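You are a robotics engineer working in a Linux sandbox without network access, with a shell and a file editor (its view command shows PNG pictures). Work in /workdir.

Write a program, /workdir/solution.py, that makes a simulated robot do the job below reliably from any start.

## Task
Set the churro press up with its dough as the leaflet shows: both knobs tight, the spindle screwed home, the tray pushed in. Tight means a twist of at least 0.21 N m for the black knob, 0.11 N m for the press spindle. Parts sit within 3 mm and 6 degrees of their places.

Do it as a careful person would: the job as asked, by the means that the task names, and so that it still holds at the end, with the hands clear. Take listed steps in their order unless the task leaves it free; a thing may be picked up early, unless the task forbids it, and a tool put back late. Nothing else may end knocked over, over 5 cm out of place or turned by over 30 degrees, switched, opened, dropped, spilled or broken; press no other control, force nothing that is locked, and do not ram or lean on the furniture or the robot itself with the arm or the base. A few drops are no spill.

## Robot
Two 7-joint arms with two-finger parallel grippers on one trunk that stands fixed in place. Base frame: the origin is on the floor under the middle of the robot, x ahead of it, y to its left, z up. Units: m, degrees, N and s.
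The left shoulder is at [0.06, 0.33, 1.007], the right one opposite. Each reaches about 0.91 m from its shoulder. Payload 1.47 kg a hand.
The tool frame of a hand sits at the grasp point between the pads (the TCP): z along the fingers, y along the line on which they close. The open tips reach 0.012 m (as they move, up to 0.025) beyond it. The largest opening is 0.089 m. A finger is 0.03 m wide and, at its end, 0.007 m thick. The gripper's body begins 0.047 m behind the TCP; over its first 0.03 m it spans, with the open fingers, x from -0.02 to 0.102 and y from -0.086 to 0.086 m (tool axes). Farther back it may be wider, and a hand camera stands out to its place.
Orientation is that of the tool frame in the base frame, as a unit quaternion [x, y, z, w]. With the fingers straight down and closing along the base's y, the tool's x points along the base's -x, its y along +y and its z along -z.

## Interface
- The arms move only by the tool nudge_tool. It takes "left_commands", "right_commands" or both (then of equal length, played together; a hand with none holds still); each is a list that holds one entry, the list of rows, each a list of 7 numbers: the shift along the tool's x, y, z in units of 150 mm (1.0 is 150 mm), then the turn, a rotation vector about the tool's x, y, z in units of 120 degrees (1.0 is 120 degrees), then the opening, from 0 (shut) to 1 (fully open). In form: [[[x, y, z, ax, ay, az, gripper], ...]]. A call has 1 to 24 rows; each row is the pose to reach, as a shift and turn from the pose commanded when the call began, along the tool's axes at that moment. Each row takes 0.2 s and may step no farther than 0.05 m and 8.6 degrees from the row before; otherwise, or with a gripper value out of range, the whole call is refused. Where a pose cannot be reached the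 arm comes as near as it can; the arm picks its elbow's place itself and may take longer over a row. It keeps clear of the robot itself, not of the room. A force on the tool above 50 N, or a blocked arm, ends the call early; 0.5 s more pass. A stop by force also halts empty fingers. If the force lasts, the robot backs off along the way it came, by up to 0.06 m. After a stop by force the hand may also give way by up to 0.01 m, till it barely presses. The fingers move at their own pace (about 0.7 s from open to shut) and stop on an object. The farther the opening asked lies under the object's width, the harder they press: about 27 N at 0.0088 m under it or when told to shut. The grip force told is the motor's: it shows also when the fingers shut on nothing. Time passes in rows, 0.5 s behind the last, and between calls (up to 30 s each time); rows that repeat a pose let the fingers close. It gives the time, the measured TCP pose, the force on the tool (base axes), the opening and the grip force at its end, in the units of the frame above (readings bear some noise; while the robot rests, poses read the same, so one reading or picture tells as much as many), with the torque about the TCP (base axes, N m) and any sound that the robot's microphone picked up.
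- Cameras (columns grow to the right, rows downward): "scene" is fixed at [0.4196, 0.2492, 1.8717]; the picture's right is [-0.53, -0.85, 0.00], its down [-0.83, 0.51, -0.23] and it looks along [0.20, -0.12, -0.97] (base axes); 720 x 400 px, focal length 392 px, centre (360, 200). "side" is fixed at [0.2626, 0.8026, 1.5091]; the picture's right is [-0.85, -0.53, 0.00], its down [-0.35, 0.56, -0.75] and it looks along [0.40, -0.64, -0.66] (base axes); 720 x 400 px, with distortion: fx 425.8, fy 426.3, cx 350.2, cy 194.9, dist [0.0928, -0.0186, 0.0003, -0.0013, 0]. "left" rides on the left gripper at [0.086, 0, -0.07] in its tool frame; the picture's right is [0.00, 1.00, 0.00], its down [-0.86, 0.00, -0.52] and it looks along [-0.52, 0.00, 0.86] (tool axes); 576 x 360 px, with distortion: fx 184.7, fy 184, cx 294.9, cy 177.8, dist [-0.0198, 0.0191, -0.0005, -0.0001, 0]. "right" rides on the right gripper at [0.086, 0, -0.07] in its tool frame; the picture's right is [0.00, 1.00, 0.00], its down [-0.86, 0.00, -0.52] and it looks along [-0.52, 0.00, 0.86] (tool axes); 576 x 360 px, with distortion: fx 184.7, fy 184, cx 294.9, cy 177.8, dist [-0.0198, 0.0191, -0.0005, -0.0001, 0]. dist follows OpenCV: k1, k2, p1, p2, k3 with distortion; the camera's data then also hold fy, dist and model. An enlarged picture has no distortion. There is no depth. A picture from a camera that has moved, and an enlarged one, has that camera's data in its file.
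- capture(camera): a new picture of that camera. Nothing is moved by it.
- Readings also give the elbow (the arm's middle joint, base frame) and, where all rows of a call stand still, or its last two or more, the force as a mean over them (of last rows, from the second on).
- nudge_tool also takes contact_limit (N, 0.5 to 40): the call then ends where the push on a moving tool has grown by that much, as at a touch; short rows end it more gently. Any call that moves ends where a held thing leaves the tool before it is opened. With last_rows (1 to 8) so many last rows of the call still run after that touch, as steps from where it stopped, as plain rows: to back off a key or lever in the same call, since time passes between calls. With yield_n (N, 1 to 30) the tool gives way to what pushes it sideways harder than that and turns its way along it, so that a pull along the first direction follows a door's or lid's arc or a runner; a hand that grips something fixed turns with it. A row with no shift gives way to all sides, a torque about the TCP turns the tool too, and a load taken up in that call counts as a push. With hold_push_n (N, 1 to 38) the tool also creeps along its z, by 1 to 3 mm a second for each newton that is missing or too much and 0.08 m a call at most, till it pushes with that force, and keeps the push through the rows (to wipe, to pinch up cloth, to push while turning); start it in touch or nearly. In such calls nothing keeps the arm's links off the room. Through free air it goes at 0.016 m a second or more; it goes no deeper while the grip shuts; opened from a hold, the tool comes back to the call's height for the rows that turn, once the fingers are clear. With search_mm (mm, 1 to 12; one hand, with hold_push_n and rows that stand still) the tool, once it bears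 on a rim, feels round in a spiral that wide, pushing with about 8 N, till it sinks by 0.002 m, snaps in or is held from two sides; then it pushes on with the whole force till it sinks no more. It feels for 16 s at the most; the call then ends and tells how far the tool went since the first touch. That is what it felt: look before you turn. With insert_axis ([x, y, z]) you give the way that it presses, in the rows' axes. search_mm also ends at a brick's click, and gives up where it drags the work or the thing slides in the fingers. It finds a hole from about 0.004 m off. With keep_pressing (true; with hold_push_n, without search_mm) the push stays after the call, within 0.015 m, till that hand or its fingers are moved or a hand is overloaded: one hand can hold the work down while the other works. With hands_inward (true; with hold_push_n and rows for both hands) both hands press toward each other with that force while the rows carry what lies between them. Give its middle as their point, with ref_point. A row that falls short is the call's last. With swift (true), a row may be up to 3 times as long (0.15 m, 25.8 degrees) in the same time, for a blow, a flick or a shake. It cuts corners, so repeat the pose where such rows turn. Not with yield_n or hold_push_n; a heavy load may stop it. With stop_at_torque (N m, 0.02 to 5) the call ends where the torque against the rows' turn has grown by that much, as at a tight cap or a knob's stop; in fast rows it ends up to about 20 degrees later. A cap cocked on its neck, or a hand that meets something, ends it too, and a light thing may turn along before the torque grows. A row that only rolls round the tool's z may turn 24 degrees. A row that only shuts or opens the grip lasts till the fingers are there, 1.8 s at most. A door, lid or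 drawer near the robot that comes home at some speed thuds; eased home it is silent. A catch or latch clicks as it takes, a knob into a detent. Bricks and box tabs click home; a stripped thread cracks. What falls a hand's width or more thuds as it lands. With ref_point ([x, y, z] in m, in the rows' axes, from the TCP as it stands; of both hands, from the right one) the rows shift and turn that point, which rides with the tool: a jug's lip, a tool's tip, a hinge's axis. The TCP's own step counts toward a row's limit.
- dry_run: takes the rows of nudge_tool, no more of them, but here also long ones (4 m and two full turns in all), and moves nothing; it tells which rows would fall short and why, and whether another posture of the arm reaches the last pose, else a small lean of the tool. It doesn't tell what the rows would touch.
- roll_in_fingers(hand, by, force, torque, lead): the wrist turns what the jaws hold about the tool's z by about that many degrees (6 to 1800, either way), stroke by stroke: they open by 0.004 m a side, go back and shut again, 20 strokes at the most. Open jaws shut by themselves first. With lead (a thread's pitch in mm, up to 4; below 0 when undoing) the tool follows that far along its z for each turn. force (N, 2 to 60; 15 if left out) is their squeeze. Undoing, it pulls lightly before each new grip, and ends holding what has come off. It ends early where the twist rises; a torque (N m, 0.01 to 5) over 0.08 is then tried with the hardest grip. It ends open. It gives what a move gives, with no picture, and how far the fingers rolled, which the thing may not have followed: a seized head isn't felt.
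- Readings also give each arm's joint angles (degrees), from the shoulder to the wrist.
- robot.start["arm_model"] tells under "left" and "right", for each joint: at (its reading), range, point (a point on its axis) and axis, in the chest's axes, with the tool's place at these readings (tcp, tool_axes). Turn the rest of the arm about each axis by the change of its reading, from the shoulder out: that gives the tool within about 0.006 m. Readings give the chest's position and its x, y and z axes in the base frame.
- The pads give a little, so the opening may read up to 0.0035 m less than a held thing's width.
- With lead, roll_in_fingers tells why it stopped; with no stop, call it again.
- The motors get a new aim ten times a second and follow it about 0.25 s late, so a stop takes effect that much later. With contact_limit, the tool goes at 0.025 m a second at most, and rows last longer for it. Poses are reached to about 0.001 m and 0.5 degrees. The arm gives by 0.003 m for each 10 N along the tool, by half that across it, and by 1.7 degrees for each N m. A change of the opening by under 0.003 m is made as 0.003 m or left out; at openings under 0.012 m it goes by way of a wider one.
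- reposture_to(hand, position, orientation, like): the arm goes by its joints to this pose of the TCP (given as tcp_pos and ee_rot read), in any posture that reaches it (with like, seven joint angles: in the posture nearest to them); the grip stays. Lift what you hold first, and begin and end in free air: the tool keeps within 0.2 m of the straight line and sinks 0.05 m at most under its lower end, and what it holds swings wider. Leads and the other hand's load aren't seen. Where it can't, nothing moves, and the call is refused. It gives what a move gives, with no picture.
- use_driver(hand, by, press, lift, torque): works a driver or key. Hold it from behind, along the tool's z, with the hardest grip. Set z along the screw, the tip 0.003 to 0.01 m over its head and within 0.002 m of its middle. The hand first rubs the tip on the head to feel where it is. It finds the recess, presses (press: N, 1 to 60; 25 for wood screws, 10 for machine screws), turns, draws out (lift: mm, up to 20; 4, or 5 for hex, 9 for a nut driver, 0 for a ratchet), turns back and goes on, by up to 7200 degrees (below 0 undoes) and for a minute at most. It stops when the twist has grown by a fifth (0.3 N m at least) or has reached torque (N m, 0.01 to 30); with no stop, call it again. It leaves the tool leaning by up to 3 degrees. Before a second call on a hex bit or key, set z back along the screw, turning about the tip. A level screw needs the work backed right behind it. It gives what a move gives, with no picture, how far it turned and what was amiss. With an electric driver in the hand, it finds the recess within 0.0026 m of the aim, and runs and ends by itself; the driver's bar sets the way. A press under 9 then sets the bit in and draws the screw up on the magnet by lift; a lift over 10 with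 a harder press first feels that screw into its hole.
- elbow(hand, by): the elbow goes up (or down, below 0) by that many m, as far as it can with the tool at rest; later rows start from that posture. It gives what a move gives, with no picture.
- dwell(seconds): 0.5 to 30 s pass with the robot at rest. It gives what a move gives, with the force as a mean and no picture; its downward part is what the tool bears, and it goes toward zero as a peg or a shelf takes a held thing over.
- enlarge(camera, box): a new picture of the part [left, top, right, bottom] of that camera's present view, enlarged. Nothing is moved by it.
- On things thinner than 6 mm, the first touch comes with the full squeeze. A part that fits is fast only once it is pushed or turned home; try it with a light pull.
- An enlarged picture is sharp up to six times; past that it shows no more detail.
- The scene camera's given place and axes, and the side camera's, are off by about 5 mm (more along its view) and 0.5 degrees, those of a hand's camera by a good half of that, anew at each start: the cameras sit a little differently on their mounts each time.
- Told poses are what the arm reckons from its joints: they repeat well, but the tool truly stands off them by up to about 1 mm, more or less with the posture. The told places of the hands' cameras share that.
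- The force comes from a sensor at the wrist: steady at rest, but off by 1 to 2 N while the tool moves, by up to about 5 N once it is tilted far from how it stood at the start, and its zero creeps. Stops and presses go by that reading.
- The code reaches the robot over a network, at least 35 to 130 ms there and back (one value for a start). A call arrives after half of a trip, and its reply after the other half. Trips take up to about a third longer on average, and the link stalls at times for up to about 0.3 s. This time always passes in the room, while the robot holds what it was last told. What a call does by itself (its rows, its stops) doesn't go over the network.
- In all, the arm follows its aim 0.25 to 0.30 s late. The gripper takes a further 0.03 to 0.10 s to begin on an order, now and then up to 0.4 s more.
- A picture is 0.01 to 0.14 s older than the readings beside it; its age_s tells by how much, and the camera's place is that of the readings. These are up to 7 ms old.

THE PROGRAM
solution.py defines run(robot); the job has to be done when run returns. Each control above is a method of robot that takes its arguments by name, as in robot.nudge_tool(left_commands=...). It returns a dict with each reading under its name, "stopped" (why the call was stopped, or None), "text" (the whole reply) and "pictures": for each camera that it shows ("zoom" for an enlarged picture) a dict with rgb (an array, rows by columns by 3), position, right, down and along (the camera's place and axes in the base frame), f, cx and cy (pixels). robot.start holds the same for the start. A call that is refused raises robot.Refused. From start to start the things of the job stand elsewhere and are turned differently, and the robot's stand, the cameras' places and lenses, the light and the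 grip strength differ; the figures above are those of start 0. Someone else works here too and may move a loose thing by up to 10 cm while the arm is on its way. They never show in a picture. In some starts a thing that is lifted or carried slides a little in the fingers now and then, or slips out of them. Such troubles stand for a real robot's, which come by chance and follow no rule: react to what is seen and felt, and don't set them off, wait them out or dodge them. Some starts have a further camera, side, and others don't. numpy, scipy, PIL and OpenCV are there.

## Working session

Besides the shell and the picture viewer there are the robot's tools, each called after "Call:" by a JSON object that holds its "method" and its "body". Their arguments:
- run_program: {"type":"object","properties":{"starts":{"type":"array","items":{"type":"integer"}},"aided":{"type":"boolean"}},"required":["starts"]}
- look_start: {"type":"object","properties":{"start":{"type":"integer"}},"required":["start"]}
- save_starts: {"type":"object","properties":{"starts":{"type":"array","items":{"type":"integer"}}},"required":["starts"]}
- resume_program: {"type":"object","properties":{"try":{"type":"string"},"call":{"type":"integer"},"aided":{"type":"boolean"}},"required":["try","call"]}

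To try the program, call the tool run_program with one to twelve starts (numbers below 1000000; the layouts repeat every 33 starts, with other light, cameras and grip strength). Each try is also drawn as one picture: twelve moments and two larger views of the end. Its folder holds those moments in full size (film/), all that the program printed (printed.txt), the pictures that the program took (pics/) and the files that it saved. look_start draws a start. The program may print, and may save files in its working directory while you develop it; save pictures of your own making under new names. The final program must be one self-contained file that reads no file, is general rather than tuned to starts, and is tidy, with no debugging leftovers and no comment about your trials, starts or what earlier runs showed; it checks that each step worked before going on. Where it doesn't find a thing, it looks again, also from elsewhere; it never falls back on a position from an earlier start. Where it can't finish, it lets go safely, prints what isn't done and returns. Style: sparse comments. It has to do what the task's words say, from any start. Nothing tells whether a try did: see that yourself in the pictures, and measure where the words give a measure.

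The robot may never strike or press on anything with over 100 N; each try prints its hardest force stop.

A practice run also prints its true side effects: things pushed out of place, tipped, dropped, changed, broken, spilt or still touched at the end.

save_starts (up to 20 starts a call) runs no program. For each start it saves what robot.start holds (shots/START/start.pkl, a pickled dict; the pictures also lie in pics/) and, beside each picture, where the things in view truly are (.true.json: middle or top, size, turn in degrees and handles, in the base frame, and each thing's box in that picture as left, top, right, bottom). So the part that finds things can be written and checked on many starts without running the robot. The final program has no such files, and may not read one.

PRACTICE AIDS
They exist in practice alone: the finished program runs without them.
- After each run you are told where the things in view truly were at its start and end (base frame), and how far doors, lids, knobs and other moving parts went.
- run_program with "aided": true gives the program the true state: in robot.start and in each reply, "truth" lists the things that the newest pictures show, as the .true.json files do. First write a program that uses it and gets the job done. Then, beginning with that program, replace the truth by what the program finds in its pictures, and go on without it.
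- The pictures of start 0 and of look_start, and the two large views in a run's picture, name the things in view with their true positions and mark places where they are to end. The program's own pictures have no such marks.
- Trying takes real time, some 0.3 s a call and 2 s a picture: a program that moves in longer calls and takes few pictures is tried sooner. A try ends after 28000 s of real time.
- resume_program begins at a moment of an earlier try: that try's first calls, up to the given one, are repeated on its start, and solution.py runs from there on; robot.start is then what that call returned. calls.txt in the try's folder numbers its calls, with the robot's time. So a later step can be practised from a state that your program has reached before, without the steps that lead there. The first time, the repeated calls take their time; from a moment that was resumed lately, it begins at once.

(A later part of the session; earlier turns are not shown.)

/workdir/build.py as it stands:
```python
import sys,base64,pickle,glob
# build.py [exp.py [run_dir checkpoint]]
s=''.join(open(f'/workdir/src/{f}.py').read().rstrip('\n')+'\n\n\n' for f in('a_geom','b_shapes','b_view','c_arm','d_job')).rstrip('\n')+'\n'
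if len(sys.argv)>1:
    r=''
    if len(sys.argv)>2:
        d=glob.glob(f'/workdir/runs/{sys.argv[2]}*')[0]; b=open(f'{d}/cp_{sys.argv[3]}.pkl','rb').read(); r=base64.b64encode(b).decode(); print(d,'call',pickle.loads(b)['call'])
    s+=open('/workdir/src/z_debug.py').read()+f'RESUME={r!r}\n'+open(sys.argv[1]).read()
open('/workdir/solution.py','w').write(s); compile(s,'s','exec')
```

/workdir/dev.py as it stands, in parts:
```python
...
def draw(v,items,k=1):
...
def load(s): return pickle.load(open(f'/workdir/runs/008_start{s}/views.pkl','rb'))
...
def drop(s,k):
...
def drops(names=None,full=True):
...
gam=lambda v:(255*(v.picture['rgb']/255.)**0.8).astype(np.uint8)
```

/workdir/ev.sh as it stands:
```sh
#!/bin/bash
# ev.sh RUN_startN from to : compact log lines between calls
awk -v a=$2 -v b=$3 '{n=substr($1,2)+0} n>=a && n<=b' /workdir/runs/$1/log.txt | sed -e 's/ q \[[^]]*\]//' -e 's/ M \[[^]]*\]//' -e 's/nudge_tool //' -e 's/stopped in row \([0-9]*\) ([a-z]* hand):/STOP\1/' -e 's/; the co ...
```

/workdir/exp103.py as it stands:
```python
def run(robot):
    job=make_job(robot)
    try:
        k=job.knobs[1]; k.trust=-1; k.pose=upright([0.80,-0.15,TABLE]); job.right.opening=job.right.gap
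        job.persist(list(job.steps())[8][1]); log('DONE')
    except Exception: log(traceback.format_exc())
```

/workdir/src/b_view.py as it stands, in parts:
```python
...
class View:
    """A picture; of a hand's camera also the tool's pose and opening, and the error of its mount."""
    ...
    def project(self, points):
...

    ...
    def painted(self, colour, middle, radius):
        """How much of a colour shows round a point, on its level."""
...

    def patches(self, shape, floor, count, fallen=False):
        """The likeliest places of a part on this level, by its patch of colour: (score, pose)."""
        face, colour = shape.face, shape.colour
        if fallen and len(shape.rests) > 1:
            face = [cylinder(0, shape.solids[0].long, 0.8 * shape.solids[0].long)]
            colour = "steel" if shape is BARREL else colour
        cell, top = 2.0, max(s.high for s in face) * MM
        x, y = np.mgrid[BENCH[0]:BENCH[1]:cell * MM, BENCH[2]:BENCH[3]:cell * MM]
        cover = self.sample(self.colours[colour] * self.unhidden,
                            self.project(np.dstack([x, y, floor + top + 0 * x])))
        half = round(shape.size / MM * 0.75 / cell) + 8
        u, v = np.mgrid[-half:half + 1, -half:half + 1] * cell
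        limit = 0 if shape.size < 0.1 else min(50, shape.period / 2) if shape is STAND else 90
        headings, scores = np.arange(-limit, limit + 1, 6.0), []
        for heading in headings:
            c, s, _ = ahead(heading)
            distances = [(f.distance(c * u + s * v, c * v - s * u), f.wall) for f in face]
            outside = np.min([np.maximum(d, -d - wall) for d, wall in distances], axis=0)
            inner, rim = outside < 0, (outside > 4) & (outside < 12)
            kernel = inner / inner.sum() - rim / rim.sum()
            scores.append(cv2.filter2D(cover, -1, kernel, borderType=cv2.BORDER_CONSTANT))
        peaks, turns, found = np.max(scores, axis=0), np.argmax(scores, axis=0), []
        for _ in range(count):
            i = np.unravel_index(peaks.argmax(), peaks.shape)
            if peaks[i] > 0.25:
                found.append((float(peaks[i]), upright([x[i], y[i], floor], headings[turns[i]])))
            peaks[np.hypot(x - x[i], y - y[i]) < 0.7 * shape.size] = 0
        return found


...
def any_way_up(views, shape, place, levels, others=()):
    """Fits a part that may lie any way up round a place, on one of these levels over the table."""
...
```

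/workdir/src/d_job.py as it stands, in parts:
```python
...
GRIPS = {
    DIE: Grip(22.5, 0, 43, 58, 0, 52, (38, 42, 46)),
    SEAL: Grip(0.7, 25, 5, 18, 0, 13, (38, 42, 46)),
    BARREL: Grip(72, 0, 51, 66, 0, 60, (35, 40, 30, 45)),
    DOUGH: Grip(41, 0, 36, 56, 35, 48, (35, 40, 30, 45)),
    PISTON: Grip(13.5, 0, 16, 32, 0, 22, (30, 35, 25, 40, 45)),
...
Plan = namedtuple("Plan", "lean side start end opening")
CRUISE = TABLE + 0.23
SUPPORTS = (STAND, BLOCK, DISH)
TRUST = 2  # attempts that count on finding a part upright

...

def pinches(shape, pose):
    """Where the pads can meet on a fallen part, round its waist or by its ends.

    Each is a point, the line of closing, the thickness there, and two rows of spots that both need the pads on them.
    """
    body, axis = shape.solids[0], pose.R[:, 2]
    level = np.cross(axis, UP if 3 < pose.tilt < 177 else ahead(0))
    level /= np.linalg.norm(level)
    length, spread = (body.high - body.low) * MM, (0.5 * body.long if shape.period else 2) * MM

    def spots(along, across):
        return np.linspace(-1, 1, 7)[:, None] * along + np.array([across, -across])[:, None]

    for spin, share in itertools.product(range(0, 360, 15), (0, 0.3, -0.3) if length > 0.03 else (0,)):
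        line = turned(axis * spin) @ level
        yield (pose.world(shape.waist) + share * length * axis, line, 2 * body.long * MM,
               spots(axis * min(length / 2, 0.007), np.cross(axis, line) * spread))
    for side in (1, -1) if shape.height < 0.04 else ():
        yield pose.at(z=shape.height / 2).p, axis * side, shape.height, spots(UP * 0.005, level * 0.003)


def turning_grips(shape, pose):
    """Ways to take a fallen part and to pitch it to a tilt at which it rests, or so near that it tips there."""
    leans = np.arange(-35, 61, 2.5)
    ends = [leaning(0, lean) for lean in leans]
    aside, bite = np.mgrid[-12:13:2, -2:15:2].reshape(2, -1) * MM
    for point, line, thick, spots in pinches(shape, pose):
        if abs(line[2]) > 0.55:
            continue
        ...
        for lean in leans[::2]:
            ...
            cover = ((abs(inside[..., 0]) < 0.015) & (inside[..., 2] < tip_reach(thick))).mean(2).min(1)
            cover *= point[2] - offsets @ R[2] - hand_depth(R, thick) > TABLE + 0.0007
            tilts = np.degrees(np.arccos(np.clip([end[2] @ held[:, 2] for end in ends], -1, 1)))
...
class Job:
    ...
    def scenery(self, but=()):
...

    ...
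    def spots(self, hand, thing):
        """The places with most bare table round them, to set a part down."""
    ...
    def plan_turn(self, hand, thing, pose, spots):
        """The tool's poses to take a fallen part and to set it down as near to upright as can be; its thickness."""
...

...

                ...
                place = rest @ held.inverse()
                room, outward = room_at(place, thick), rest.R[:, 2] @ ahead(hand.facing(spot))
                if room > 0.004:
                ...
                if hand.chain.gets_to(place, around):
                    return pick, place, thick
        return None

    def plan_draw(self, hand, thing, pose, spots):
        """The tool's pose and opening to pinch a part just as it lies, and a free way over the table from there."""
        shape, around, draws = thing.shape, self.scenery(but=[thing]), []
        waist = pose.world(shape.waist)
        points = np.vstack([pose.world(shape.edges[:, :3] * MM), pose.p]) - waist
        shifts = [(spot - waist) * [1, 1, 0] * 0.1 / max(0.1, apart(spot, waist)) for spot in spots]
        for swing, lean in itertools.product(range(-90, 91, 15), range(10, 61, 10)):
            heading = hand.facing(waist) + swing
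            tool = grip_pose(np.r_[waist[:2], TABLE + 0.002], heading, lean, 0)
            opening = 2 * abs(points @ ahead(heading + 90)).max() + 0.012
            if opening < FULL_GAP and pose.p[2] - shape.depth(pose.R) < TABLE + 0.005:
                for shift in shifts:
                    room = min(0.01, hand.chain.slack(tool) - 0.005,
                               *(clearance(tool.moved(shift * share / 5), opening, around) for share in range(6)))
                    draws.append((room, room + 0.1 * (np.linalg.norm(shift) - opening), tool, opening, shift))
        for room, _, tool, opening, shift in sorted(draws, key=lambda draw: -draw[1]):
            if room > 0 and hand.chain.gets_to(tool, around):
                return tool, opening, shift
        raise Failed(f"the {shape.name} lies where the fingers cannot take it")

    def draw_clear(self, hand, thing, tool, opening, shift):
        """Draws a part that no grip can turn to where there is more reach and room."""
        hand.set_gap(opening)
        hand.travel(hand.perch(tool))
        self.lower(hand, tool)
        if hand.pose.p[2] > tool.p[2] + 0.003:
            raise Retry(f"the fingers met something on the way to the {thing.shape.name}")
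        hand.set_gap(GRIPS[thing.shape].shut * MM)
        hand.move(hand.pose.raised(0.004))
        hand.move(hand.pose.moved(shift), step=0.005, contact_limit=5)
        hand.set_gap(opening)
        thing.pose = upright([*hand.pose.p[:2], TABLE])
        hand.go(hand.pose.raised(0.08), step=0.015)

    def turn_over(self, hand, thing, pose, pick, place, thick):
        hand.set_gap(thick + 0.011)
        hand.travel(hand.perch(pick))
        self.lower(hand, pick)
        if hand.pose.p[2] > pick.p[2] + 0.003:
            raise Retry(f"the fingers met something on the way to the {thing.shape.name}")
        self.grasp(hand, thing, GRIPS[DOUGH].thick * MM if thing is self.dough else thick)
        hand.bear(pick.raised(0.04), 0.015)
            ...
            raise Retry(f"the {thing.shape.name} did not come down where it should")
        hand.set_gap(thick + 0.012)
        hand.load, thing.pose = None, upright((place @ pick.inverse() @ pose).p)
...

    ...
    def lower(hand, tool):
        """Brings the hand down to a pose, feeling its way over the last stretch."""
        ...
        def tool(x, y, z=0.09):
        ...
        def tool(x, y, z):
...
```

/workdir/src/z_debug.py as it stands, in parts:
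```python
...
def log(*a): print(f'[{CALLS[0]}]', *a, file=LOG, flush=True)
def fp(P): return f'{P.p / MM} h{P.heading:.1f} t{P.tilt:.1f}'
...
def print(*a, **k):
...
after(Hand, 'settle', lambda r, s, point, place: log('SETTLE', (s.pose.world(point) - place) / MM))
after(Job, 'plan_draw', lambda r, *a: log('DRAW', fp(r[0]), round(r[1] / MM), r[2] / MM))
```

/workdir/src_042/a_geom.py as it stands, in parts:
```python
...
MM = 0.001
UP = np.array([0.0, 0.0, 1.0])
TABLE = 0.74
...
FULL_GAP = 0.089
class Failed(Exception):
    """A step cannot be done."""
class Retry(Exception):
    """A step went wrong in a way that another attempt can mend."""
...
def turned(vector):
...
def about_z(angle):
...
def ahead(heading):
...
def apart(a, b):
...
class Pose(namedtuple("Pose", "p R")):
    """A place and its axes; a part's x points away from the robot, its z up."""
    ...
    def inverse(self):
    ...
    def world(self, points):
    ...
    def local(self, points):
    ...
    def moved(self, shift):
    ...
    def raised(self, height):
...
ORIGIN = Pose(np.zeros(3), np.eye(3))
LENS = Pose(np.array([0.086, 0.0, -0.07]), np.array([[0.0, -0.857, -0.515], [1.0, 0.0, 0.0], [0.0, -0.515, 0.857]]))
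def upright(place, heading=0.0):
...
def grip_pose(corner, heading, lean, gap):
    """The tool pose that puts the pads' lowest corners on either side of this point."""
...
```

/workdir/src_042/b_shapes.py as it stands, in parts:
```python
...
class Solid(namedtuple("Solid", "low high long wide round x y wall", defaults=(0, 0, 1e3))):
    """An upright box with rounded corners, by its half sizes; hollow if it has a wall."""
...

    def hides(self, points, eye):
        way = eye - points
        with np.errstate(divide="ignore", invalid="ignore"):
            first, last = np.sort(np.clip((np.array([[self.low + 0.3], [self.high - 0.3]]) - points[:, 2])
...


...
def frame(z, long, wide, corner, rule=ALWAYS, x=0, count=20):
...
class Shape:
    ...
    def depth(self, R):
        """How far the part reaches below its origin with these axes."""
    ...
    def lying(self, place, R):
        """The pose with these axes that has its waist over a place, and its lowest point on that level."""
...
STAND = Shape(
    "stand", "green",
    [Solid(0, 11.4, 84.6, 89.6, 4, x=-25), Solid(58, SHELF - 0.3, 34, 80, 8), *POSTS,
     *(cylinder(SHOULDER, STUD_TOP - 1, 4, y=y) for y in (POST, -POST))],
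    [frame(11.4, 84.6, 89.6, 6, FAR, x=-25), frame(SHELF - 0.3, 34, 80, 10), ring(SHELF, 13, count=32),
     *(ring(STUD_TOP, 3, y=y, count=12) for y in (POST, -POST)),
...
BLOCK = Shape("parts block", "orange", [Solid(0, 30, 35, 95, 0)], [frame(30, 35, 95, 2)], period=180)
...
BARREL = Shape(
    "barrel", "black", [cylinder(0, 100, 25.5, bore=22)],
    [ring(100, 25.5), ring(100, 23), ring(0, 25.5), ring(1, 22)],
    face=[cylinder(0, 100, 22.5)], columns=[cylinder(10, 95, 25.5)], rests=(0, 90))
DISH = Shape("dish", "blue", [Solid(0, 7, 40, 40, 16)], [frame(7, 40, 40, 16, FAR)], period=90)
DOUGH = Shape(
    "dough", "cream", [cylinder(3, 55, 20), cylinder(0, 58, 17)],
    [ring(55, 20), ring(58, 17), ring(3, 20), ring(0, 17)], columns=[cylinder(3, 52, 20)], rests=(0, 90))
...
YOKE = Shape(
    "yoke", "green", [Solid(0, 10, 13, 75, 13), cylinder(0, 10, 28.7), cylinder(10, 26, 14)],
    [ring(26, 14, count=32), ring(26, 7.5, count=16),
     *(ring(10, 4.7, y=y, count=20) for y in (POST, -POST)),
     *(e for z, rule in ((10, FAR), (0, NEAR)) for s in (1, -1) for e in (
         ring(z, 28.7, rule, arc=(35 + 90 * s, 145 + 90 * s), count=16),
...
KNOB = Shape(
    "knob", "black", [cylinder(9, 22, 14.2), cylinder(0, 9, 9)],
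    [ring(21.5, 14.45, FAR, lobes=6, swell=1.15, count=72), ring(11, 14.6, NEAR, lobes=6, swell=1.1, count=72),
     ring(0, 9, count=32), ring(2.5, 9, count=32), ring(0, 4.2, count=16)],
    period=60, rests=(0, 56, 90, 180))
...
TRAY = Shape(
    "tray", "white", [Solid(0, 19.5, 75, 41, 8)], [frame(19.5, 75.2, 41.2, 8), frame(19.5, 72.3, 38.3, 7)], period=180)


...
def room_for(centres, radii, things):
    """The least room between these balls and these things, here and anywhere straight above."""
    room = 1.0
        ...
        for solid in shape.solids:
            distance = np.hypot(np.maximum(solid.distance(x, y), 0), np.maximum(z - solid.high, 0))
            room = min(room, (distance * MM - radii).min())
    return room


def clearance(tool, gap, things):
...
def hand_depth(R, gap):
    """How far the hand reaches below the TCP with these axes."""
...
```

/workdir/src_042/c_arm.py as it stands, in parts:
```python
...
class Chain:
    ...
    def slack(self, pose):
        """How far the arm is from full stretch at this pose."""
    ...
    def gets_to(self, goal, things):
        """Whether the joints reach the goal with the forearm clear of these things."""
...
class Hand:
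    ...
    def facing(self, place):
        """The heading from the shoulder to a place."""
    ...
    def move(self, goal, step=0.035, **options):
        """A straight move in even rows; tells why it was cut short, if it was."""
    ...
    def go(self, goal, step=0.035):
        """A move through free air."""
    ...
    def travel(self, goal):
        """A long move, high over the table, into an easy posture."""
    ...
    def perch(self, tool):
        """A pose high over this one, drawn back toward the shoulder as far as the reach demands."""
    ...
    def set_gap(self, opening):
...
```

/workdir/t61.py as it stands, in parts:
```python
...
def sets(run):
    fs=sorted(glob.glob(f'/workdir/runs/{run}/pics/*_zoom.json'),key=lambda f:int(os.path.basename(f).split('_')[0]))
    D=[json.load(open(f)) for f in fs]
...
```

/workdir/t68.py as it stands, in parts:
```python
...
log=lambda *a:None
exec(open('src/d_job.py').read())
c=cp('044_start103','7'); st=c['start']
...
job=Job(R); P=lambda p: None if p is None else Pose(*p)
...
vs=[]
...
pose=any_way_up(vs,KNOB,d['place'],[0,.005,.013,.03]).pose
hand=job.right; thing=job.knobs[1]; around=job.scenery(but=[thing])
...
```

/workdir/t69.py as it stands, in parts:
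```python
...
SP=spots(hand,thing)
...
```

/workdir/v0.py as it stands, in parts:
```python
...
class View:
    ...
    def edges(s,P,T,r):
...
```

View /workdir/o103.png

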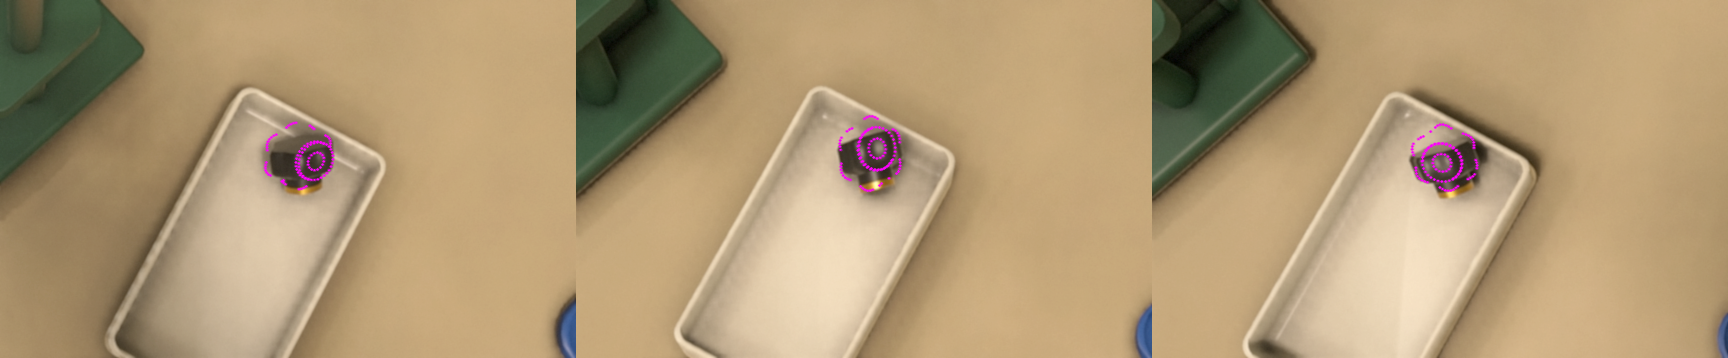

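```bash
cd /workdir && python3 - <<'E'
def rep(a,b):
    global s
    assert s.count(a)==1,a
    s=s.replace(a,b)
p='src/b_shapes.py'; s=open(p).read()
rep('''    "tray", "white", [Solid(0, 19.5, 75, 41, 8)], [frame(19.5, 75.2, 41.2, 8), frame(19.5, 72.3, 38.3, 7)], period=180)
''','''    "tray", "white", [Solid(0, 19.5, 75, 41, 8, wall=3), Solid(0, 3, 75, 41, 8)],
    [frame(19.5, 75.2, 41.2, 8), frame(19.5, 72.3, 38.3, 7)], face=[Solid(0, 19.5, 75, 41, 8)], period=180)
''')
rep('''            distance = np.hypot(np.maximum(solid.distance(x, y), 0), np.maximum(z - solid.high, 0))
''','''            distance = np.hypot(np.maximum(solid.outside(x, y), 0), np.maximum(z - solid.high, 0))
''')
rep('''    def hides(self, points, eye):
        way = eye - points
''','''    def outside(self, x, y):
        """The level distance from the material, also within a hollow."""
        distance = self.distance(x, y)
        return np.maximum(distance, -distance - self.wall)

    def hides(self, points, eye):
        way = eye - points
''')
open(p,'w').write(s)
p='src/b_view.py'; s=open(p).read()
rep('''            distances = [(f.distance(c * u + s * v, c * v - s * u), f.wall) for f in face]
            outside = np.min([np.maximum(d, -d - wall) for d, wall in distances], axis=0)
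''','''            outside = np.min([f.outside(c * u + s * v, c * v - s * u) for f in face], axis=0)
''')
open(p,'w').write(s)
p='src/d_job.py'; s=open(p).read()
rep('''    aside, bite = np.mgrid[-12:13:2, -2:15:2].reshape(2, -1) * MM
''','''    aside, bite = np.mgrid[-12:13:2, -2:15:2].reshape(2, -1) * MM
    floor = floor_under(shape, pose)
''')
rep("hand_depth(R, thick) > TABLE + 0.0007","hand_depth(R, thick) > floor + 0.0007")
rep('''def pinches(shape, pose):''','''def floor_under(shape, pose):
    """The level on which a fallen part lies."""
    level = pose.p[2] - shape.depth(pose.R)
    return level if level > TABLE + 0.002 else TABLE


def pinches(shape, pose):''')
a=s.index("    def plan_draw("); b=s.index("    def turn_over(")
s=s[:a]+'''    def plan_draw(self, hand, thing, pose, spots):
        """The tool's poses and opening to pinch a part just as it lies and to put it down where there is room."""
        shape, around, draws = thing.shape, self.scenery(but=[thing]), []
        waist, floor = pose.world(shape.waist), floor_under(shape, pose)
        points = np.vstack([pose.world(shape.edges[:, :3] * MM), pose.p]) - waist
        corner = np.r_[waist[:2], floor + 0.003]
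        shifts = [(spot - waist) * [1, 1, 0] * min(1.0, reach / apart(spot, waist)) + UP * (TABLE - floor)
                  for spot in spots[::3] for reach in (0.08, 0.16, 0.24)]
        shifts = [shift for shift in shifts if room_for(points + waist + shift, 0.005, around) > 0]
        for swing, lean, aside in itertools.product(range(-90, 91, 15), range(0, 61, 10), (0, -0.008, 0.008)):
            heading = hand.facing(waist) + swing
            pick = grip_pose(corner + aside * ahead(heading), heading, lean, 0).moved(
                0.015 * ahead(heading) * min(0.0, lean / 30 - 1))
            opening = 2 * abs(points @ ahead(heading + 90)).max() + 0.01
            room = min(0.008, hand.chain.slack(pick) - 0.005, clearance(pick, opening, around))
            for shift in shifts if room > 0 and opening < FULL_GAP else ():
                way = [pick.moved(shift * [share, share, 0] + UP * HOP) for share in np.linspace(0, 1, 9)]
                if min(clearance(tool, opening, around) for tool in way + [pick.moved(shift)]) > 0.003:
                    draws.append((room - 0.1 * opening - 0.3 * abs(aside), pick, pick.moved(shift), opening))
                    break
        for _, pick, place, opening in sorted(draws, key=lambda draw: -draw[0]):
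            if hand.chain.gets_to(pick, around) and hand.chain.gets_to(place, around):
                return pick, place, opening
        raise Failed(f"the {shape.name} lies where the fingers cannot take it")

    def draw_clear(self, hand, thing, pick, place, opening):
        """Takes a part that no grip can turn, low over the table, to where there is more reach and room."""
        self.come_down_on(hand, thing, pick, opening)
        hand.set_gap(GRIPS[thing.shape].shut * MM)
        hand.go(pick.raised(HOP), step=0.005)
        hand.move(place.raised(pick.p[2] + HOP - place.p[2]), step=0.005, contact_limit=5)
        hand.move(hand.pose.raised(place.p[2] - hand.pose.p[2]), step=0.003, contact_limit=3)
        hand.set_gap(opening)
        thing.pose = upright([*hand.pose.p[:2], TABLE])
        hand.go(hand.pose.raised(0.08), step=0.015)

    def come_down_on(self, hand, thing, pick, opening):
        hand.set_gap(opening)
        hand.travel(hand.perch(pick))
        self.lower(hand, pick)
        if hand.pose.p[2] > pick.p[2] + 0.003:
            raise Retry(f"the fingers met something on the way to the {thing.shape.name}")

'''+s[b:]
rep('''        hand.set_gap(thick + 0.011)
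        hand.travel(hand.perch(pick))
        self.lower(hand, pick)
        if hand.pose.p[2] > pick.p[2] + 0.003:
            raise Retry(f"the fingers met something on the way to the {thing.shape.name}")
''','''        self.come_down_on(hand, thing, pick, thick + 0.011)
''')
rep('''CRUISE = TABLE + 0.23
''','''CRUISE = TABLE + 0.23
HOP = 0.03  # a lift that clears the tray's rim
''')
open(p,'w').write(s)
p='src/z_debug.py'; s=open(p).read()
rep("log('DRAW', fp(r[0]), round(r[1] / MM), r[2] / MM)","log('DRAW', fp(r[0]), fp(r[1]), round(r[2] / MM))")
open(p,'w').write(s)
E
sed -n '/^def hand_balls/,/^def room_for/p' src/b_shapes.py | head -12; grep -n "^def leaning" -A4 src/a_geom.py
cat > t71.py <<'E'
from t69 import *
d=pickle.load(open('runs/046_start103/lead261.pkl','rb')); vs=[]
for w in d['views']:
    v=View(w['picture'],ORIGIN,Pose(*w['tool']),w['gap']); v.eye=Pose(*w['eye']); vs.append(v)
known=[(SHAPES[a],Pose(*b)) for a,b in d['scenery']]
job.tray.pose=[p for s,p in known if s is TRAY][0]
def tryit(pose):
    r=job.plan_turn(hand,thing,pose,SP)
    if r: return 'turn'
    try: job.plan_draw(hand,thing,pose,SP); return 'draw'
    except Failed: return 'fail'
def two(seed):
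    rng=np.random.default_rng(seed)
    while True:
        l=np.array([rng.uniform(-.07,.07),rng.uniform(-.04,.04),.003]); ps=KNOB.lying(job.tray.pose.world(l),about_z(rng.uniform(0,360))@turned([rng.choice([56,56,180]),0,0]))
        q=job.tray.pose.local(ps.world(KNOB.edges[:,:3]*MM))
        if (abs(q[:,:2])<[.072,.038]).all(): break
    return tryit(ps),tuple(np.round(abs(l[:2])/MM).astype(int).tolist())
if __name__=='__main__':
    f=any_way_up(vs,KNOB,d['place'],[0,.005,.013,.03],known); print(fp(f.pose),f.match,f.pose.p[2]-KNOB.depth(f.pose.R)-TABLE,tryit(f.pose))
    print('far',tryit(pose),[fp(x) for x in job.plan_draw(hand,thing,pose,SP)[:2]])
    with Pool(2) as p: R=p.map(two,range(60),1)
    print(collections.Counter(r[0] for r in R)); print(sorted(r[1] for r in R if r[0]=='fail'))
E
timeout 570 python3 t71.py
```

```text
def hand_balls(gap):
    """Balls (x, y, z, radius in the tool's frame) that cover the hand, its camera and the wrist."""
    half, tip = gap / 2 / MM, tip_reach(gap) / MM
    side = [(x, half + y, tip + z, r) for x in (-10, 0, 10) for y, z, r in ((3.5, -5, 5), (5, -15, 6), (7, -28, 8))]
    side += [(0, half + 9, tip - 45, 14), (0, half + 23, tip - 60, 16), (0, half + 25, -55, 17), (0, 28, -72, 27)]
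    middle = [(0, 0, z, 42) for z in (-105, -135, -165, -195, -225)]
    middle += [(-30, 0, -247, 52), (-80, 0, -247, 58), (86, 0, -74, 22), (52, 0, -85, 16), (95, 0, -54, 9)]
    return np.array(side + [(x, -y, z, r) for x, y, z, r in side] + middle) * MM


def room_for(centres, radii, things):
55:def leaning(heading, lean):
56-    """Tool axes: fingers tipped from the vertical toward the heading, camera on top."""
57-    return about_z(heading) @ turned([0, -lean, 0]) @ np.diag([1.0, -1.0, -1.0])
58-
59-
[ 686.61 -100.41  747.37] h126.2 t54.7 0.5904059040590406 2.1376011451357257e-05 draw
far draw ['[ 875.62 -132.81  772.38] h163.3 t130.0', '[ 800.73 -160.94  770.08] h163.3 t130.0']
Counter({'turn': 55, 'draw': 5})
[]
```

```bash
cd /workdir && python3 - <<'E'
p='src/d_job.py'; s=open(p).read()
a='''            pick = grip_pose(corner + aside * ahead(heading), heading, lean, 0).moved(
                0.015 * ahead(heading) * min(0.0, lean / 30 - 1))
'''
assert a in s
s=s.replace(a,'''            pick = grip_pose(corner + (aside + 0.015 * (lean / 45 - 1)) * ahead(heading), heading, lean, 0)
''')
open(p,'w').write(s)
E
python3 build.py exp103.py 044_start103 7
```

```text
/workdir/runs/044_start103 call 239
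```

Call:
{"method": "resume_program", "body": {"try": "045_start103", "call": 325, "aided": true}}

```text
start 103: the program ran to its end; ended at 841 s after 135 calls; force stops 0; side effects: none; picture: runs/047_start103/film.png
truly, at the start (base frame, m): press stand middle [0.686, 0.117, 0.84], turned -117.0 degrees; star die middle [0.759, 0.487, 0.771], turned -103.0 degrees; barrel seal middle [0.546, 0.417, 0.742], turned -93.0 degrees; press barrel middle [0.622, 0.287, 0.79], turned -77.0 degrees; chilled dough middle [0.677, -0.293, 0.773], turned -114.0 degrees; press piston middle [0.646, 0.411, 0.755], turned -71.0 degrees; press yoke middle [0.794, -0.205, 0.753], turned -75.0 degrees; catch tray middle [0.64, -0.083, 0.75], turned -98.0 degrees; black knob middle [0.582, -0.199, 0.751], turned -72.0 degrees; black knob middle [0.695, -0.18, 0.751], turned -97.0 degrees; press spindle middle [0.737, 0.389, 0.796], turned -103.0 degrees; dough dish middle [0.677, -0.293, 0.743], turned -114.0 degrees
truly, at the end (base frame, m): press stand middle [0.686, 0.117, 0.84], turned -117.0 degrees; star die middle [0.709, 0.105, 0.811], turned -123.0 degrees; barrel seal middle [0.709, 0.105, 0.817], turned -122.0 degrees; press barrel middle [0.709, 0.105, 0.87], turned -99.0 degrees; press piston middle [0.708, 0.104, 0.901], turned -99.0 degrees; press yoke middle [0.709, 0.106, 0.933], turned -117.0 degrees; catch tray middle [0.585, -0.14, 0.75], turned -98.0 degrees; black knob middle [0.737, 0.161, 0.949], turned -68.0 degrees; black knob middle [0.681, 0.05, 0.949], turned 48.0 degrees; press spindle middle [0.737, 0.391, 0.796], turned -102.0 degrees; parts block middle [0.748, 0.44, 0.755], turned -102.0 degrees; dough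 dish middle [0.677, -0.294, 0.743], turned -114.0 degrees
```

```bash
cd /workdir && ./ev.sh 047_start103 239 460 150 | grep -E "LEAD|TURN|DRAW|RETRY|DONE| T |STOP|Failed|SEATED" | cut -c1-125 | head -44
```

```text
[240] T [0.737,0.161,0.949] -68.0 0 [0.938,0.961]
[240] T [0.69,-0.094,0.757] 36.0 61 [0.739,0.776]
[249] LEAD 0.42 [783.89 104.09 758.47] h-90.2 t45.6
[255] LEAD 0.48 [905.78 160.6 756.75] h-42.3 t94.0
[261] LEAD 0.45 [795.66 126.53 776.67] h-130.2 t51.2
[267] LEAD 0.66 [ 686.32 -100.3 745.67] h116.2 t56.2
[270] DRAW [ 694.94 -100.59 768.12] h-99.5 t120.0 [ 640.41 -159.13 768.12] h-99.5 t120.0 42
[275] T [0.69,-0.094,0.757] 36.0 61 [0.738,0.776]
[276] T [0.691,-0.093,0.758] 35.0 62 [0.739,0.776]
[277] T [0.691,-0.093,0.784] 35.0 62 [0.765,0.803]
[278] T [0.636,-0.152,0.786] 34.0 61 [0.767,0.805]
[279] r [ 640.4 -158.7 770.1] F [0.5 0.8 3. ] gap 35.2 27.7 cl3 STOP11 the held thing left the tool
[279] T [0.636,-0.156,0.758] 35.0 60 [0.738,0.777]
[290] LEAD 0.61 [ 631.1 -162.37 749.74] h120.3 t57.6
[293] DRAW [ 625.72 -154.3 772.22] h-178.1 t130.0 [ 612.43 -233.19 770.08] h-178.1 t130.0 42
[299] T [0.636,-0.158,0.758] 51.0 56 [0.737,0.779]
[300] T [0.633,-0.157,0.783] 52.0 56 [0.762,0.804]
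[301] T [0.635,-0.158,0.785] 52.0 56 [0.765,0.806]
[302] T [0.621,-0.236,0.784] 51.0 56 [0.764,0.805]
[303] T [0.621,-0.236,0.754] 51.0 56 [0.733,0.775]
[304] T [0.621,-0.234,0.753] 42.0 61 [0.735,0.772]
[314] LEAD 0.72 [ 615.06 -240.86 747.58] h136.6 t58.9
[317] TURN [ 615.06 -240.86 747.7 ] h136.6 t58.9 -> [ 560.3 -357.11 740.18] h92.8 t1.1 inhand [-4. 0. 14.75]
[323] T [0.621,-0.235,0.753] 40.0 61 [0.735,0.772]
[324] T [0.621,-0.236,0.793] 39.0 60 [0.774,0.812]
[325] T [0.621,-0.236,1.042] 39.0 60 [1.023,1.061]
[326] T [0.558,-0.358,1.043] -1.0 1 [1.031,1.055]
[327] T [0.559,-0.358,0.827] -1.0 1 [0.815,0.839]
[328] T [0.56,-0.358,0.782] -1.0 1 [0.77,0.794]
[329] r [ 549.3 -356.6 768. ] F [0.2 0. 1.2] gap 31.2 27.5 cl4 STOP12 
[329] T [0.559,-0.358,0.752] -1.0 1 [0.74,0.763]
[330] T [0.559,-0.357,0.751] -1.0 0 [0.74,0.763]
[340] LEAD 0.65 [ 561.82 -357.06 738.41] h29.8 t6.2
[348] T [0.558,-0.359,0.752] 0.0 0 [0.74,0.763]
[349] T [0.557,-0.359,0.787] 0.0 1 [0.775,0.798]
[351] T [0.558,-0.358,0.982] 0.0 1 [0.97,0.993]
[352] T [0.681,0.049,0.98] 78.0 1 [0.968,0.992]
[353] T [0.681,0.048,0.98] 78.0 1 [0.968,0.992]
[354] T [0.682,0.049,0.98] 78.0 1 [0.968,0.992]
[355] T [0.681,0.051,0.965] 78.0 1 [0.953,0.976]
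[358] T [0.681,0.052,0.957] 78.0 1 [0.946,0.969]
[359] T [0.68,0.05,0.954] 78.0 1 [0.942,0.965]
[360] T [0.681,0.051,0.953] 78.0 1 [0.941,0.965]
[361] T [0.68,0.052,0.953] 78.0 1 [0.941,0.965]
```

```bash
cd /workdir && python3 - <<'E'
def rep(a,b):
    global s
    assert s.count(a)==1,a
    s=s.replace(a,b)
p='src/d_job.py'; s=open(p).read()
rep('''def pinches(shape, pose):''','''def room_to_pinch(hand, tool, thick, things):
    """The least of the arm's spare reach and the room round the fingers, both open and shut on a part."""
    return min(hand.chain.slack(tool.raised(0.08)) - 0.01, hand.chain.slack(tool) - 0.005,
               *(clearance(tool, gap, things) for gap in (thick, thick + PLAY)))


def pinches(shape, pose):''')
rep('''HOP = 0.03  # a lift that clears the tray's rim
''','''HOP = 0.03  # a lift that clears the tray's rim
PLAY = 0.011  # how much wider than a fallen part the fingers open
''')
rep('''thing.shape, self.scenery(but=[thing]), []

        def room_at(tool, thick):
            return min(clearance(tool, thick + 0.011, around), hand.chain.slack(tool.raised(0.08)) - 0.01)

        for turn in turning_grips(shape, pose):
            room = room_at(turn.pick, turn.thick)
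''','''thing.shape, self.scenery(but=[thing]), []
        for turn in turning_grips(shape, pose):
            room = room_to_pinch(hand, turn.pick, turn.thick, around)
''')
rep("room, outward = room_at(place, thick), rest.R[:, 2] @ ahead(hand.facing(spot))","room, outward = room_to_pinch(hand, place, thick, around), rest.R[:, 2] @ ahead(hand.facing(spot))")
rep('''"""The tool's poses and opening to pinch a part just as it lies and to put it down where there is room."""''',
    '''"""The tool's poses to pinch a part just as it lies and to put it down where there is room; its thickness."""''')
rep('''            opening = 2 * abs(points @ ahead(heading + 90)).max() + 0.01
            room = min(0.008, hand.chain.slack(pick) - 0.005, clearance(pick, opening, around))
            for shift in shifts if room > 0 and opening < FULL_GAP else ():
''','''            thick = 2 * abs(points @ ahead(heading + 90)).max()
            room = min(0.008, room_to_pinch(hand, pick, thick, around)) if thick + PLAY < FULL_GAP else 0
            for shift in shifts if room > 0 else ():
''')
rep('''                if min(clearance(tool, opening, around) for tool in way + [pick.moved(shift)]) > 0.003:
                    draws.append((room - 0.1 * opening - 0.3 * abs(aside), pick, pick.moved(shift), opening))
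                    break
        for _, pick, place, opening in sorted(''','''                if min(clearance(tool, thick + PLAY, around) for tool in way + [pick.moved(shift)]) > 0.003:
                    draws.append((room - 0.1 * thick - 0.3 * abs(aside), pick, pick.moved(shift), thick))
                    break
        for _, pick, place, thick in sorted(''')
rep("return pick, place, opening","return pick, place, thick")
rep("def draw_clear(self, hand, thing, pick, place, opening):","def draw_clear(self, hand, thing, pick, place, thick):")
rep("self.come_down_on(hand, thing, pick, opening)","self.come_down_on(hand, thing, pick, thick)")
rep('''        hand.set_gap(opening)
        thing.pose = upright([*hand''','''        hand.set_gap(thick + PLAY)
        thing.pose = upright([*hand''')
rep('''    def come_down_on(self, hand, thing, pick, opening):
        hand.set_gap(opening)
''','''    def come_down_on(self, hand, thing, pick, thick):
        hand.set_gap(thick + PLAY)
''')
rep("self.come_down_on(hand, thing, pick, thick + 0.011)","self.come_down_on(hand, thing, pick, thick)")
rep("hand.set_gap(thick + 0.012)","hand.set_gap(thick + PLAY)")
open(p,'w').write(s)
E
timeout 570 python3 t71.py
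```

```text
[ 686.61 -100.41  747.37] h126.2 t54.7 0.5904059040590406 2.1376011451357257e-05 draw
far draw ['[ 877.22 -133.29  772.38] h163.3 t130.0', '[ 802.32 -161.42  770.08] h163.3 t130.0']
Counter({'turn': 55, 'fail': 4, 'draw': 1})
[(48, 19), (52, 17), (53, 19), (55, 13)]
```

```bash
cd /workdir && python3 build.py exp103.py 044_start103 7
```

```text
/workdir/runs/044_start103 call 239
```

Call:
{"method": "resume_program", "body": {"try": "045_start103", "call": 325, "aided": true}}

```text
start 103: the program ran to its end; ended at 1006 s after 157 calls; force stops 0; side effects: churro knob2 on the floor; picture: runs/048_start103/film.png
truly, at the start (base frame, m): press stand middle [0.686, 0.117, 0.84], turned -117.0 degrees; star die middle [0.759, 0.487, 0.771], turned -103.0 degrees; barrel seal middle [0.546, 0.417, 0.742], turned -93.0 degrees; press barrel middle [0.622, 0.287, 0.79], turned -77.0 degrees; chilled dough middle [0.677, -0.293, 0.773], turned -114.0 degrees; press piston middle [0.646, 0.411, 0.755], turned -71.0 degrees; press yoke middle [0.794, -0.205, 0.753], turned -75.0 degrees; catch tray middle [0.64, -0.083, 0.75], turned -98.0 degrees; black knob middle [0.582, -0.199, 0.751], turned -72.0 degrees; black knob middle [0.695, -0.18, 0.751], turned -97.0 degrees; press spindle middle [0.737, 0.389, 0.796], turned -103.0 degrees; dough dish middle [0.677, -0.293, 0.743], turned -114.0 degrees
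truly, at the end (base frame, m): press stand middle [0.686, 0.117, 0.84], turned -117.0 degrees; star die middle [0.709, 0.105, 0.811], turned -123.0 degrees; barrel seal middle [0.709, 0.105, 0.817], turned -122.0 degrees; press barrel middle [0.709, 0.105, 0.87], turned -99.0 degrees; press yoke middle [0.709, 0.106, 0.933], turned -117.0 degrees; catch tray middle [0.641, -0.083, 0.75], turned -98.0 degrees; black knob middle [0.737, 0.161, 0.949], turned -68.0 degrees; black knob middle [0.796, -1.3, 0.013], turned -175.0 degrees; press spindle middle [0.737, 0.391, 0.796], turned -102.0 degrees; dough dish middle [0.677, -0.294, 0.743], turned -114.0 degrees; parts block middle [0.748, 0.44, 0.755], turned -102.0 degrees
Starting this step over: the right hand did not get there (stopped in row 10 (right hand): the held thing left the tool; the commanded pose is now the measured one).
```

```bash
cd /workdir && ./ev.sh 048_start103 262 460 150 | grep -E "LEAD|TURN|DRAW|RETRY|DONE|STOP|Failed|SEATED" | cut -c1-125 | head -20
```

```text
[267] LEAD 0.49 [887.06 167.87 747.17] h126.5 t50.1
[275] LEAD 0.63 [ 686.36 -100.25 745.69] h122.7 t55.9
[278] DRAW [689.07 -90.85 770.08] h170.5 t130.0 [ 580.14 -208.05 770.08] h170.5 t130.0 33
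[283] r [689.2 -90.3 771.3] F [0.4 0.3 1.3] gap 43.9 0.1 cl4 STOP13 
[299] LEAD 0.62 [ 574.36 -218.25 747.29] h123.4 t59.5
[302] TURN [ 574.36 -218.25 747.76] h123.4 t59.5 -> [ 600.13 -397.11 740.08] h89.2 t0.5 inhand [-4. -0. 14.75]
[312] r [ 588.2 -396.9 842.3] F [0. 0. 0.5] gap 0.0 21.2 STOP10 the held thing left the tool
[312] RETRY Starting this step over: the right hand did not get there (STOP10 the held thing left the tool
[325] LEAD 0.22 [ 444.09 -544.4 757.11] h-29.9 t90.2
[333] LEAD 0.45 [779.67 98.25 761.7 ] h-104.1 t51.6
[341] LEAD 0.19 [449.34 -38.97 768.76] h33.1 t4.5
[349] LEAD 0.28 [ 532.92 -548.69 749.1 ] h9.8 t78.0
[355] LEAD 0.24 [ 835.75 -557.74 741.73] h-1.3 t5.1
[363] LEAD 0.5 [ 711.9 -122.87 752.33] h10.8 t92.6
[371] LEAD 0.29 [ 728.91 -548.68 748.51] h7.7 t79.5
[381] LEAD 0.47 [916.85 245.43 759.93] h20.5 t59.1
[387] LEAD 0.4 [782.78 382.32 777.71] h-143.8 t61.4
[393] LEAD 0.54 [760.18 65.85 749.91] h-112.3 t83.5
```

```bash
cd /workdir && cat > t72.py <<'E'
from t68 import *
def view(f):
    d=json.load(open(f)); d['rgb']=cv2.imread(f[:-5]+'.png')[...,::-1].copy()
    v=View(d); v.tool=v.eye@LENS.inverse(); v.gap=0.04; return v
def cands(run):
    for f in sorted(glob.glob(f'runs/{run}/pics/*_zoom.json')):
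        d=json.load(open(f)); p=d['position']
        if abs(p[0]-.53)<.012 and abs(abs(p[1])-.3)<.012 and d['f']<290: yield f
ims=[]
for run in ('048_start103','043_start108','043_start106','043_start111','042_start100','042_start101'):
    fs=list(cands(run))
    for f in fs[-1:]:
        v=view(f); side=np.sign(v.eye.p[1]); middle=np.array([0.6,side*0.297,TABLE])
        grid=middle+np.mgrid[-3:7,-14:15,0:1].reshape(3,-1).T*0.02
        around=job.scenery(but=[thing]) if '103' in run else []
        if not around:
            for sh,fl in((DISH,0),(BLOCK,0),(TRAY,0),(YOKE,0),(BARREL,0),(STAND,0)):
                around+=[(sh,p) for s,p in v.patches(sh,TABLE,1) if s>0.5]
        im=gam(v).copy()
        for col,fn in(((255,0,0),lambda s:0.1*v.painted('table',s,0.06)),((0,0,255),lambda s:0.1*(v.painted('table',s,0.06)+v.painted('table',s,0.14)))):
            S=sorted(grid,key=lambda s:0.1*apart(s,middle)-min(room_for(s[None],0,around),0.08)-fn(s))[:12]
            for u in v.project(np.array(S)): cv2.circle(im,tuple(int(a) for a in u),5 if col[0] else 3,col,1 if col[0] else -1)
            print(run,np.mean(S,0)[:2],round(np.mean([room_for(s[None],0,around) for s in S]),3))
        ims.append(cv2.resize(im,(480,300)))
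cv2.imwrite('o103.png',np.hstack(ims[:4])[...,::-1])
E
python3 t72.py
```

```text
Traceback (most recent call last):
  File "/workdir/t72.py", line 25, in <module>
    cv2.imwrite('o103.png',np.hstack(ims[:4])[...,::-1])
                           ~~~~~~~~~^^^^^^^^^
ValueError: need at least one array to concatenate
```

View /workdir/o103.png

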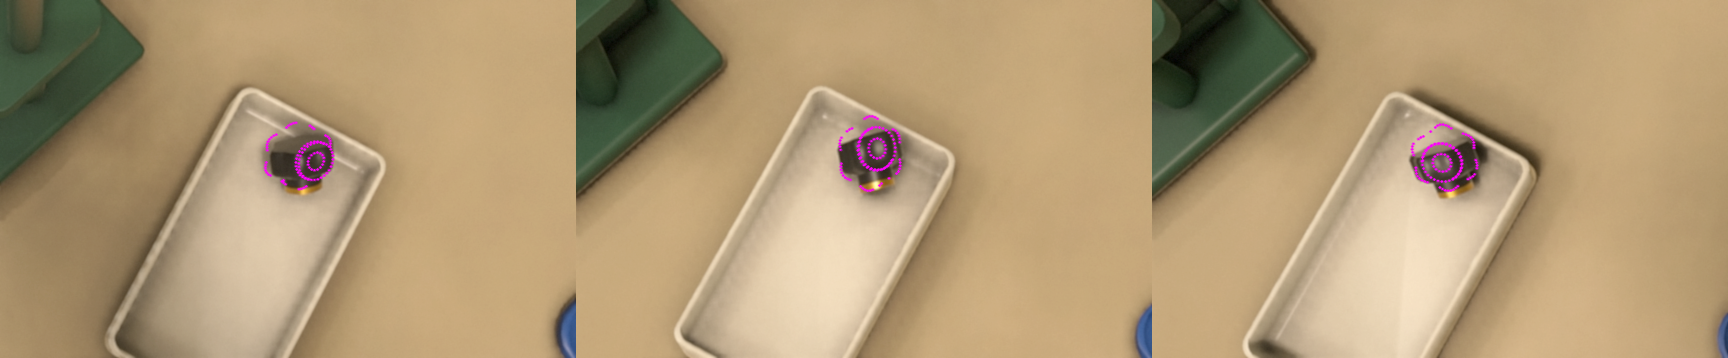

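```bash
cd /workdir && cat runs/043_start103/pics/313_zoom.json | cut -c1-300; echo; sed -i "s/abs(p\[0\]-.53)<.012 and abs(abs(p\[1\])-.3)<.012 and d\['f'\]<290/abs(p[0]-.53)<.015 and abs(abs(p[1])-.3)<.015 and d['f']<345/" t72.py && python3 t72.py
```

```text
{"position": [0.5314, -0.3018, 1.1162], "right": [0.0615, -0.9981, 0.0011], "down": [-0.9959, -0.0614, -0.0663], "along": [0.0662, 0.003, -0.9978], "f": 318.7, "cx": 287.6, "cy": 215.3, "age_s": 0.041}

048_start103 [ 0.59 -0.34] 0.091
048_start103 [ 0.65 -0.45] 0.113
043_start106 [ 0.64 -0.4 ] 0.091
043_start106 [ 0.65 -0.41] 0.099
```

View /workdir/o103.png

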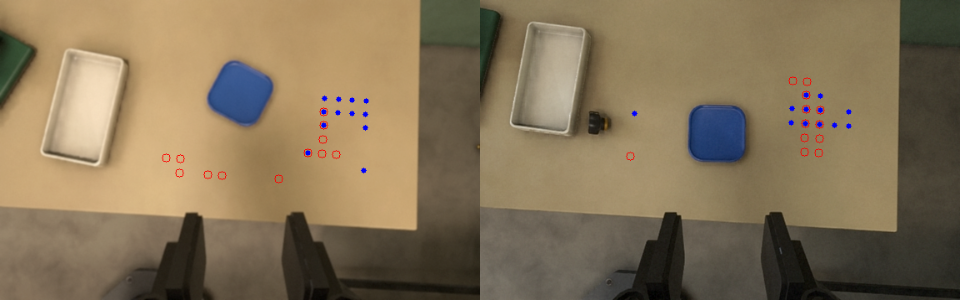

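```bash
cd /workdir && cat > t73.py <<'E'
import os
os.environ['OMP_NUM_THREADS']='1'; os.environ['OPENBLAS_NUM_THREADS']='1'
from t68 import *
from multiprocessing import Pool
import collections
def one(key):
    d=drop(*key); t=d['mine'][0]; c=np.array(t['centre']); sh=d['shape']; fn=f'/tmp/pose_{d["id"]}.pkl'
    if not os.path.exists(fn): pickle.dump(tuple(any_way_up([d['V'][i] for i in (2,3,4)],sh,c+([0,.04,0] if d['id']=='49.4' else 0),(0,.005,.013,.03),d['others']).pose),open(fn,'wb'))
    pose=Pose(*pickle.load(open(fn,'rb')))
    job=Job(R); thing=[x for x in job.things if x.shape is sh][0]
    for s,p in d['others']: [x for x in job.things if x.shape is s and x is not thing and not x.pose][0].pose=p
    thing.stood=upright([.745,.352,.744])
    hand=job.left if int(key[1])<5 else job.right; out=f"{d['id']} {sh.name}"
    middle=np.array([0.6,hand.chain.shoulder[1]*0.9,TABLE]); around=job.scenery(but=[thing])
    grid=middle+np.mgrid[-3:7,-14:15,0:1].reshape(3,-1).T*0.02
    SP=sorted(grid,key=lambda s:0.1*apart(s,middle)-min(room_for(s[None],0,around),0.08))[:12]
    for _ in range(6):
        pose=pose.raised(max(0,TABLE+sh.depth(pose.R)-pose.p[2])); out+=f' t{pose.tilt:.0f}'
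        if pose.tilt<9 or sh in(BARREL,DOUGH) and pose.tilt>171: return 'ok',out
        r=job.plan_turn(hand,thing,pose,SP)
        if not r:
            try: r=job.plan_draw(hand,thing,pose,SP); out+=' draw'
            except Failed: return 'fail',out+f' at {pose.p} room {room_for(pose.world(sh.waist)[None],0,around):.3f}'
        pose=r[1]@r[0].inverse()@pose
    return 'loop',out
if __name__=='__main__':
    keys=[tuple(d['id'].split('.')) for d in drops() if d['mine'][0]['tilt']>10 and d['name']!='yoke']
    with Pool(2) as p: Rr=p.map(one,keys,1)
    print(collections.Counter(r[0] for r in Rr)); print('\n'.join(f'{a} {b}' for a,b in Rr if a!='ok' or 'draw' in b))
E
timeout 570 python3 t73.py
```

```text
Counter({'ok': 27, 'fail': 1})
ok 44.7 knob t90 draw t90 t55 t0
fail 49.5 knob t92 at [0.9  0.02 0.76] room 0.149
```

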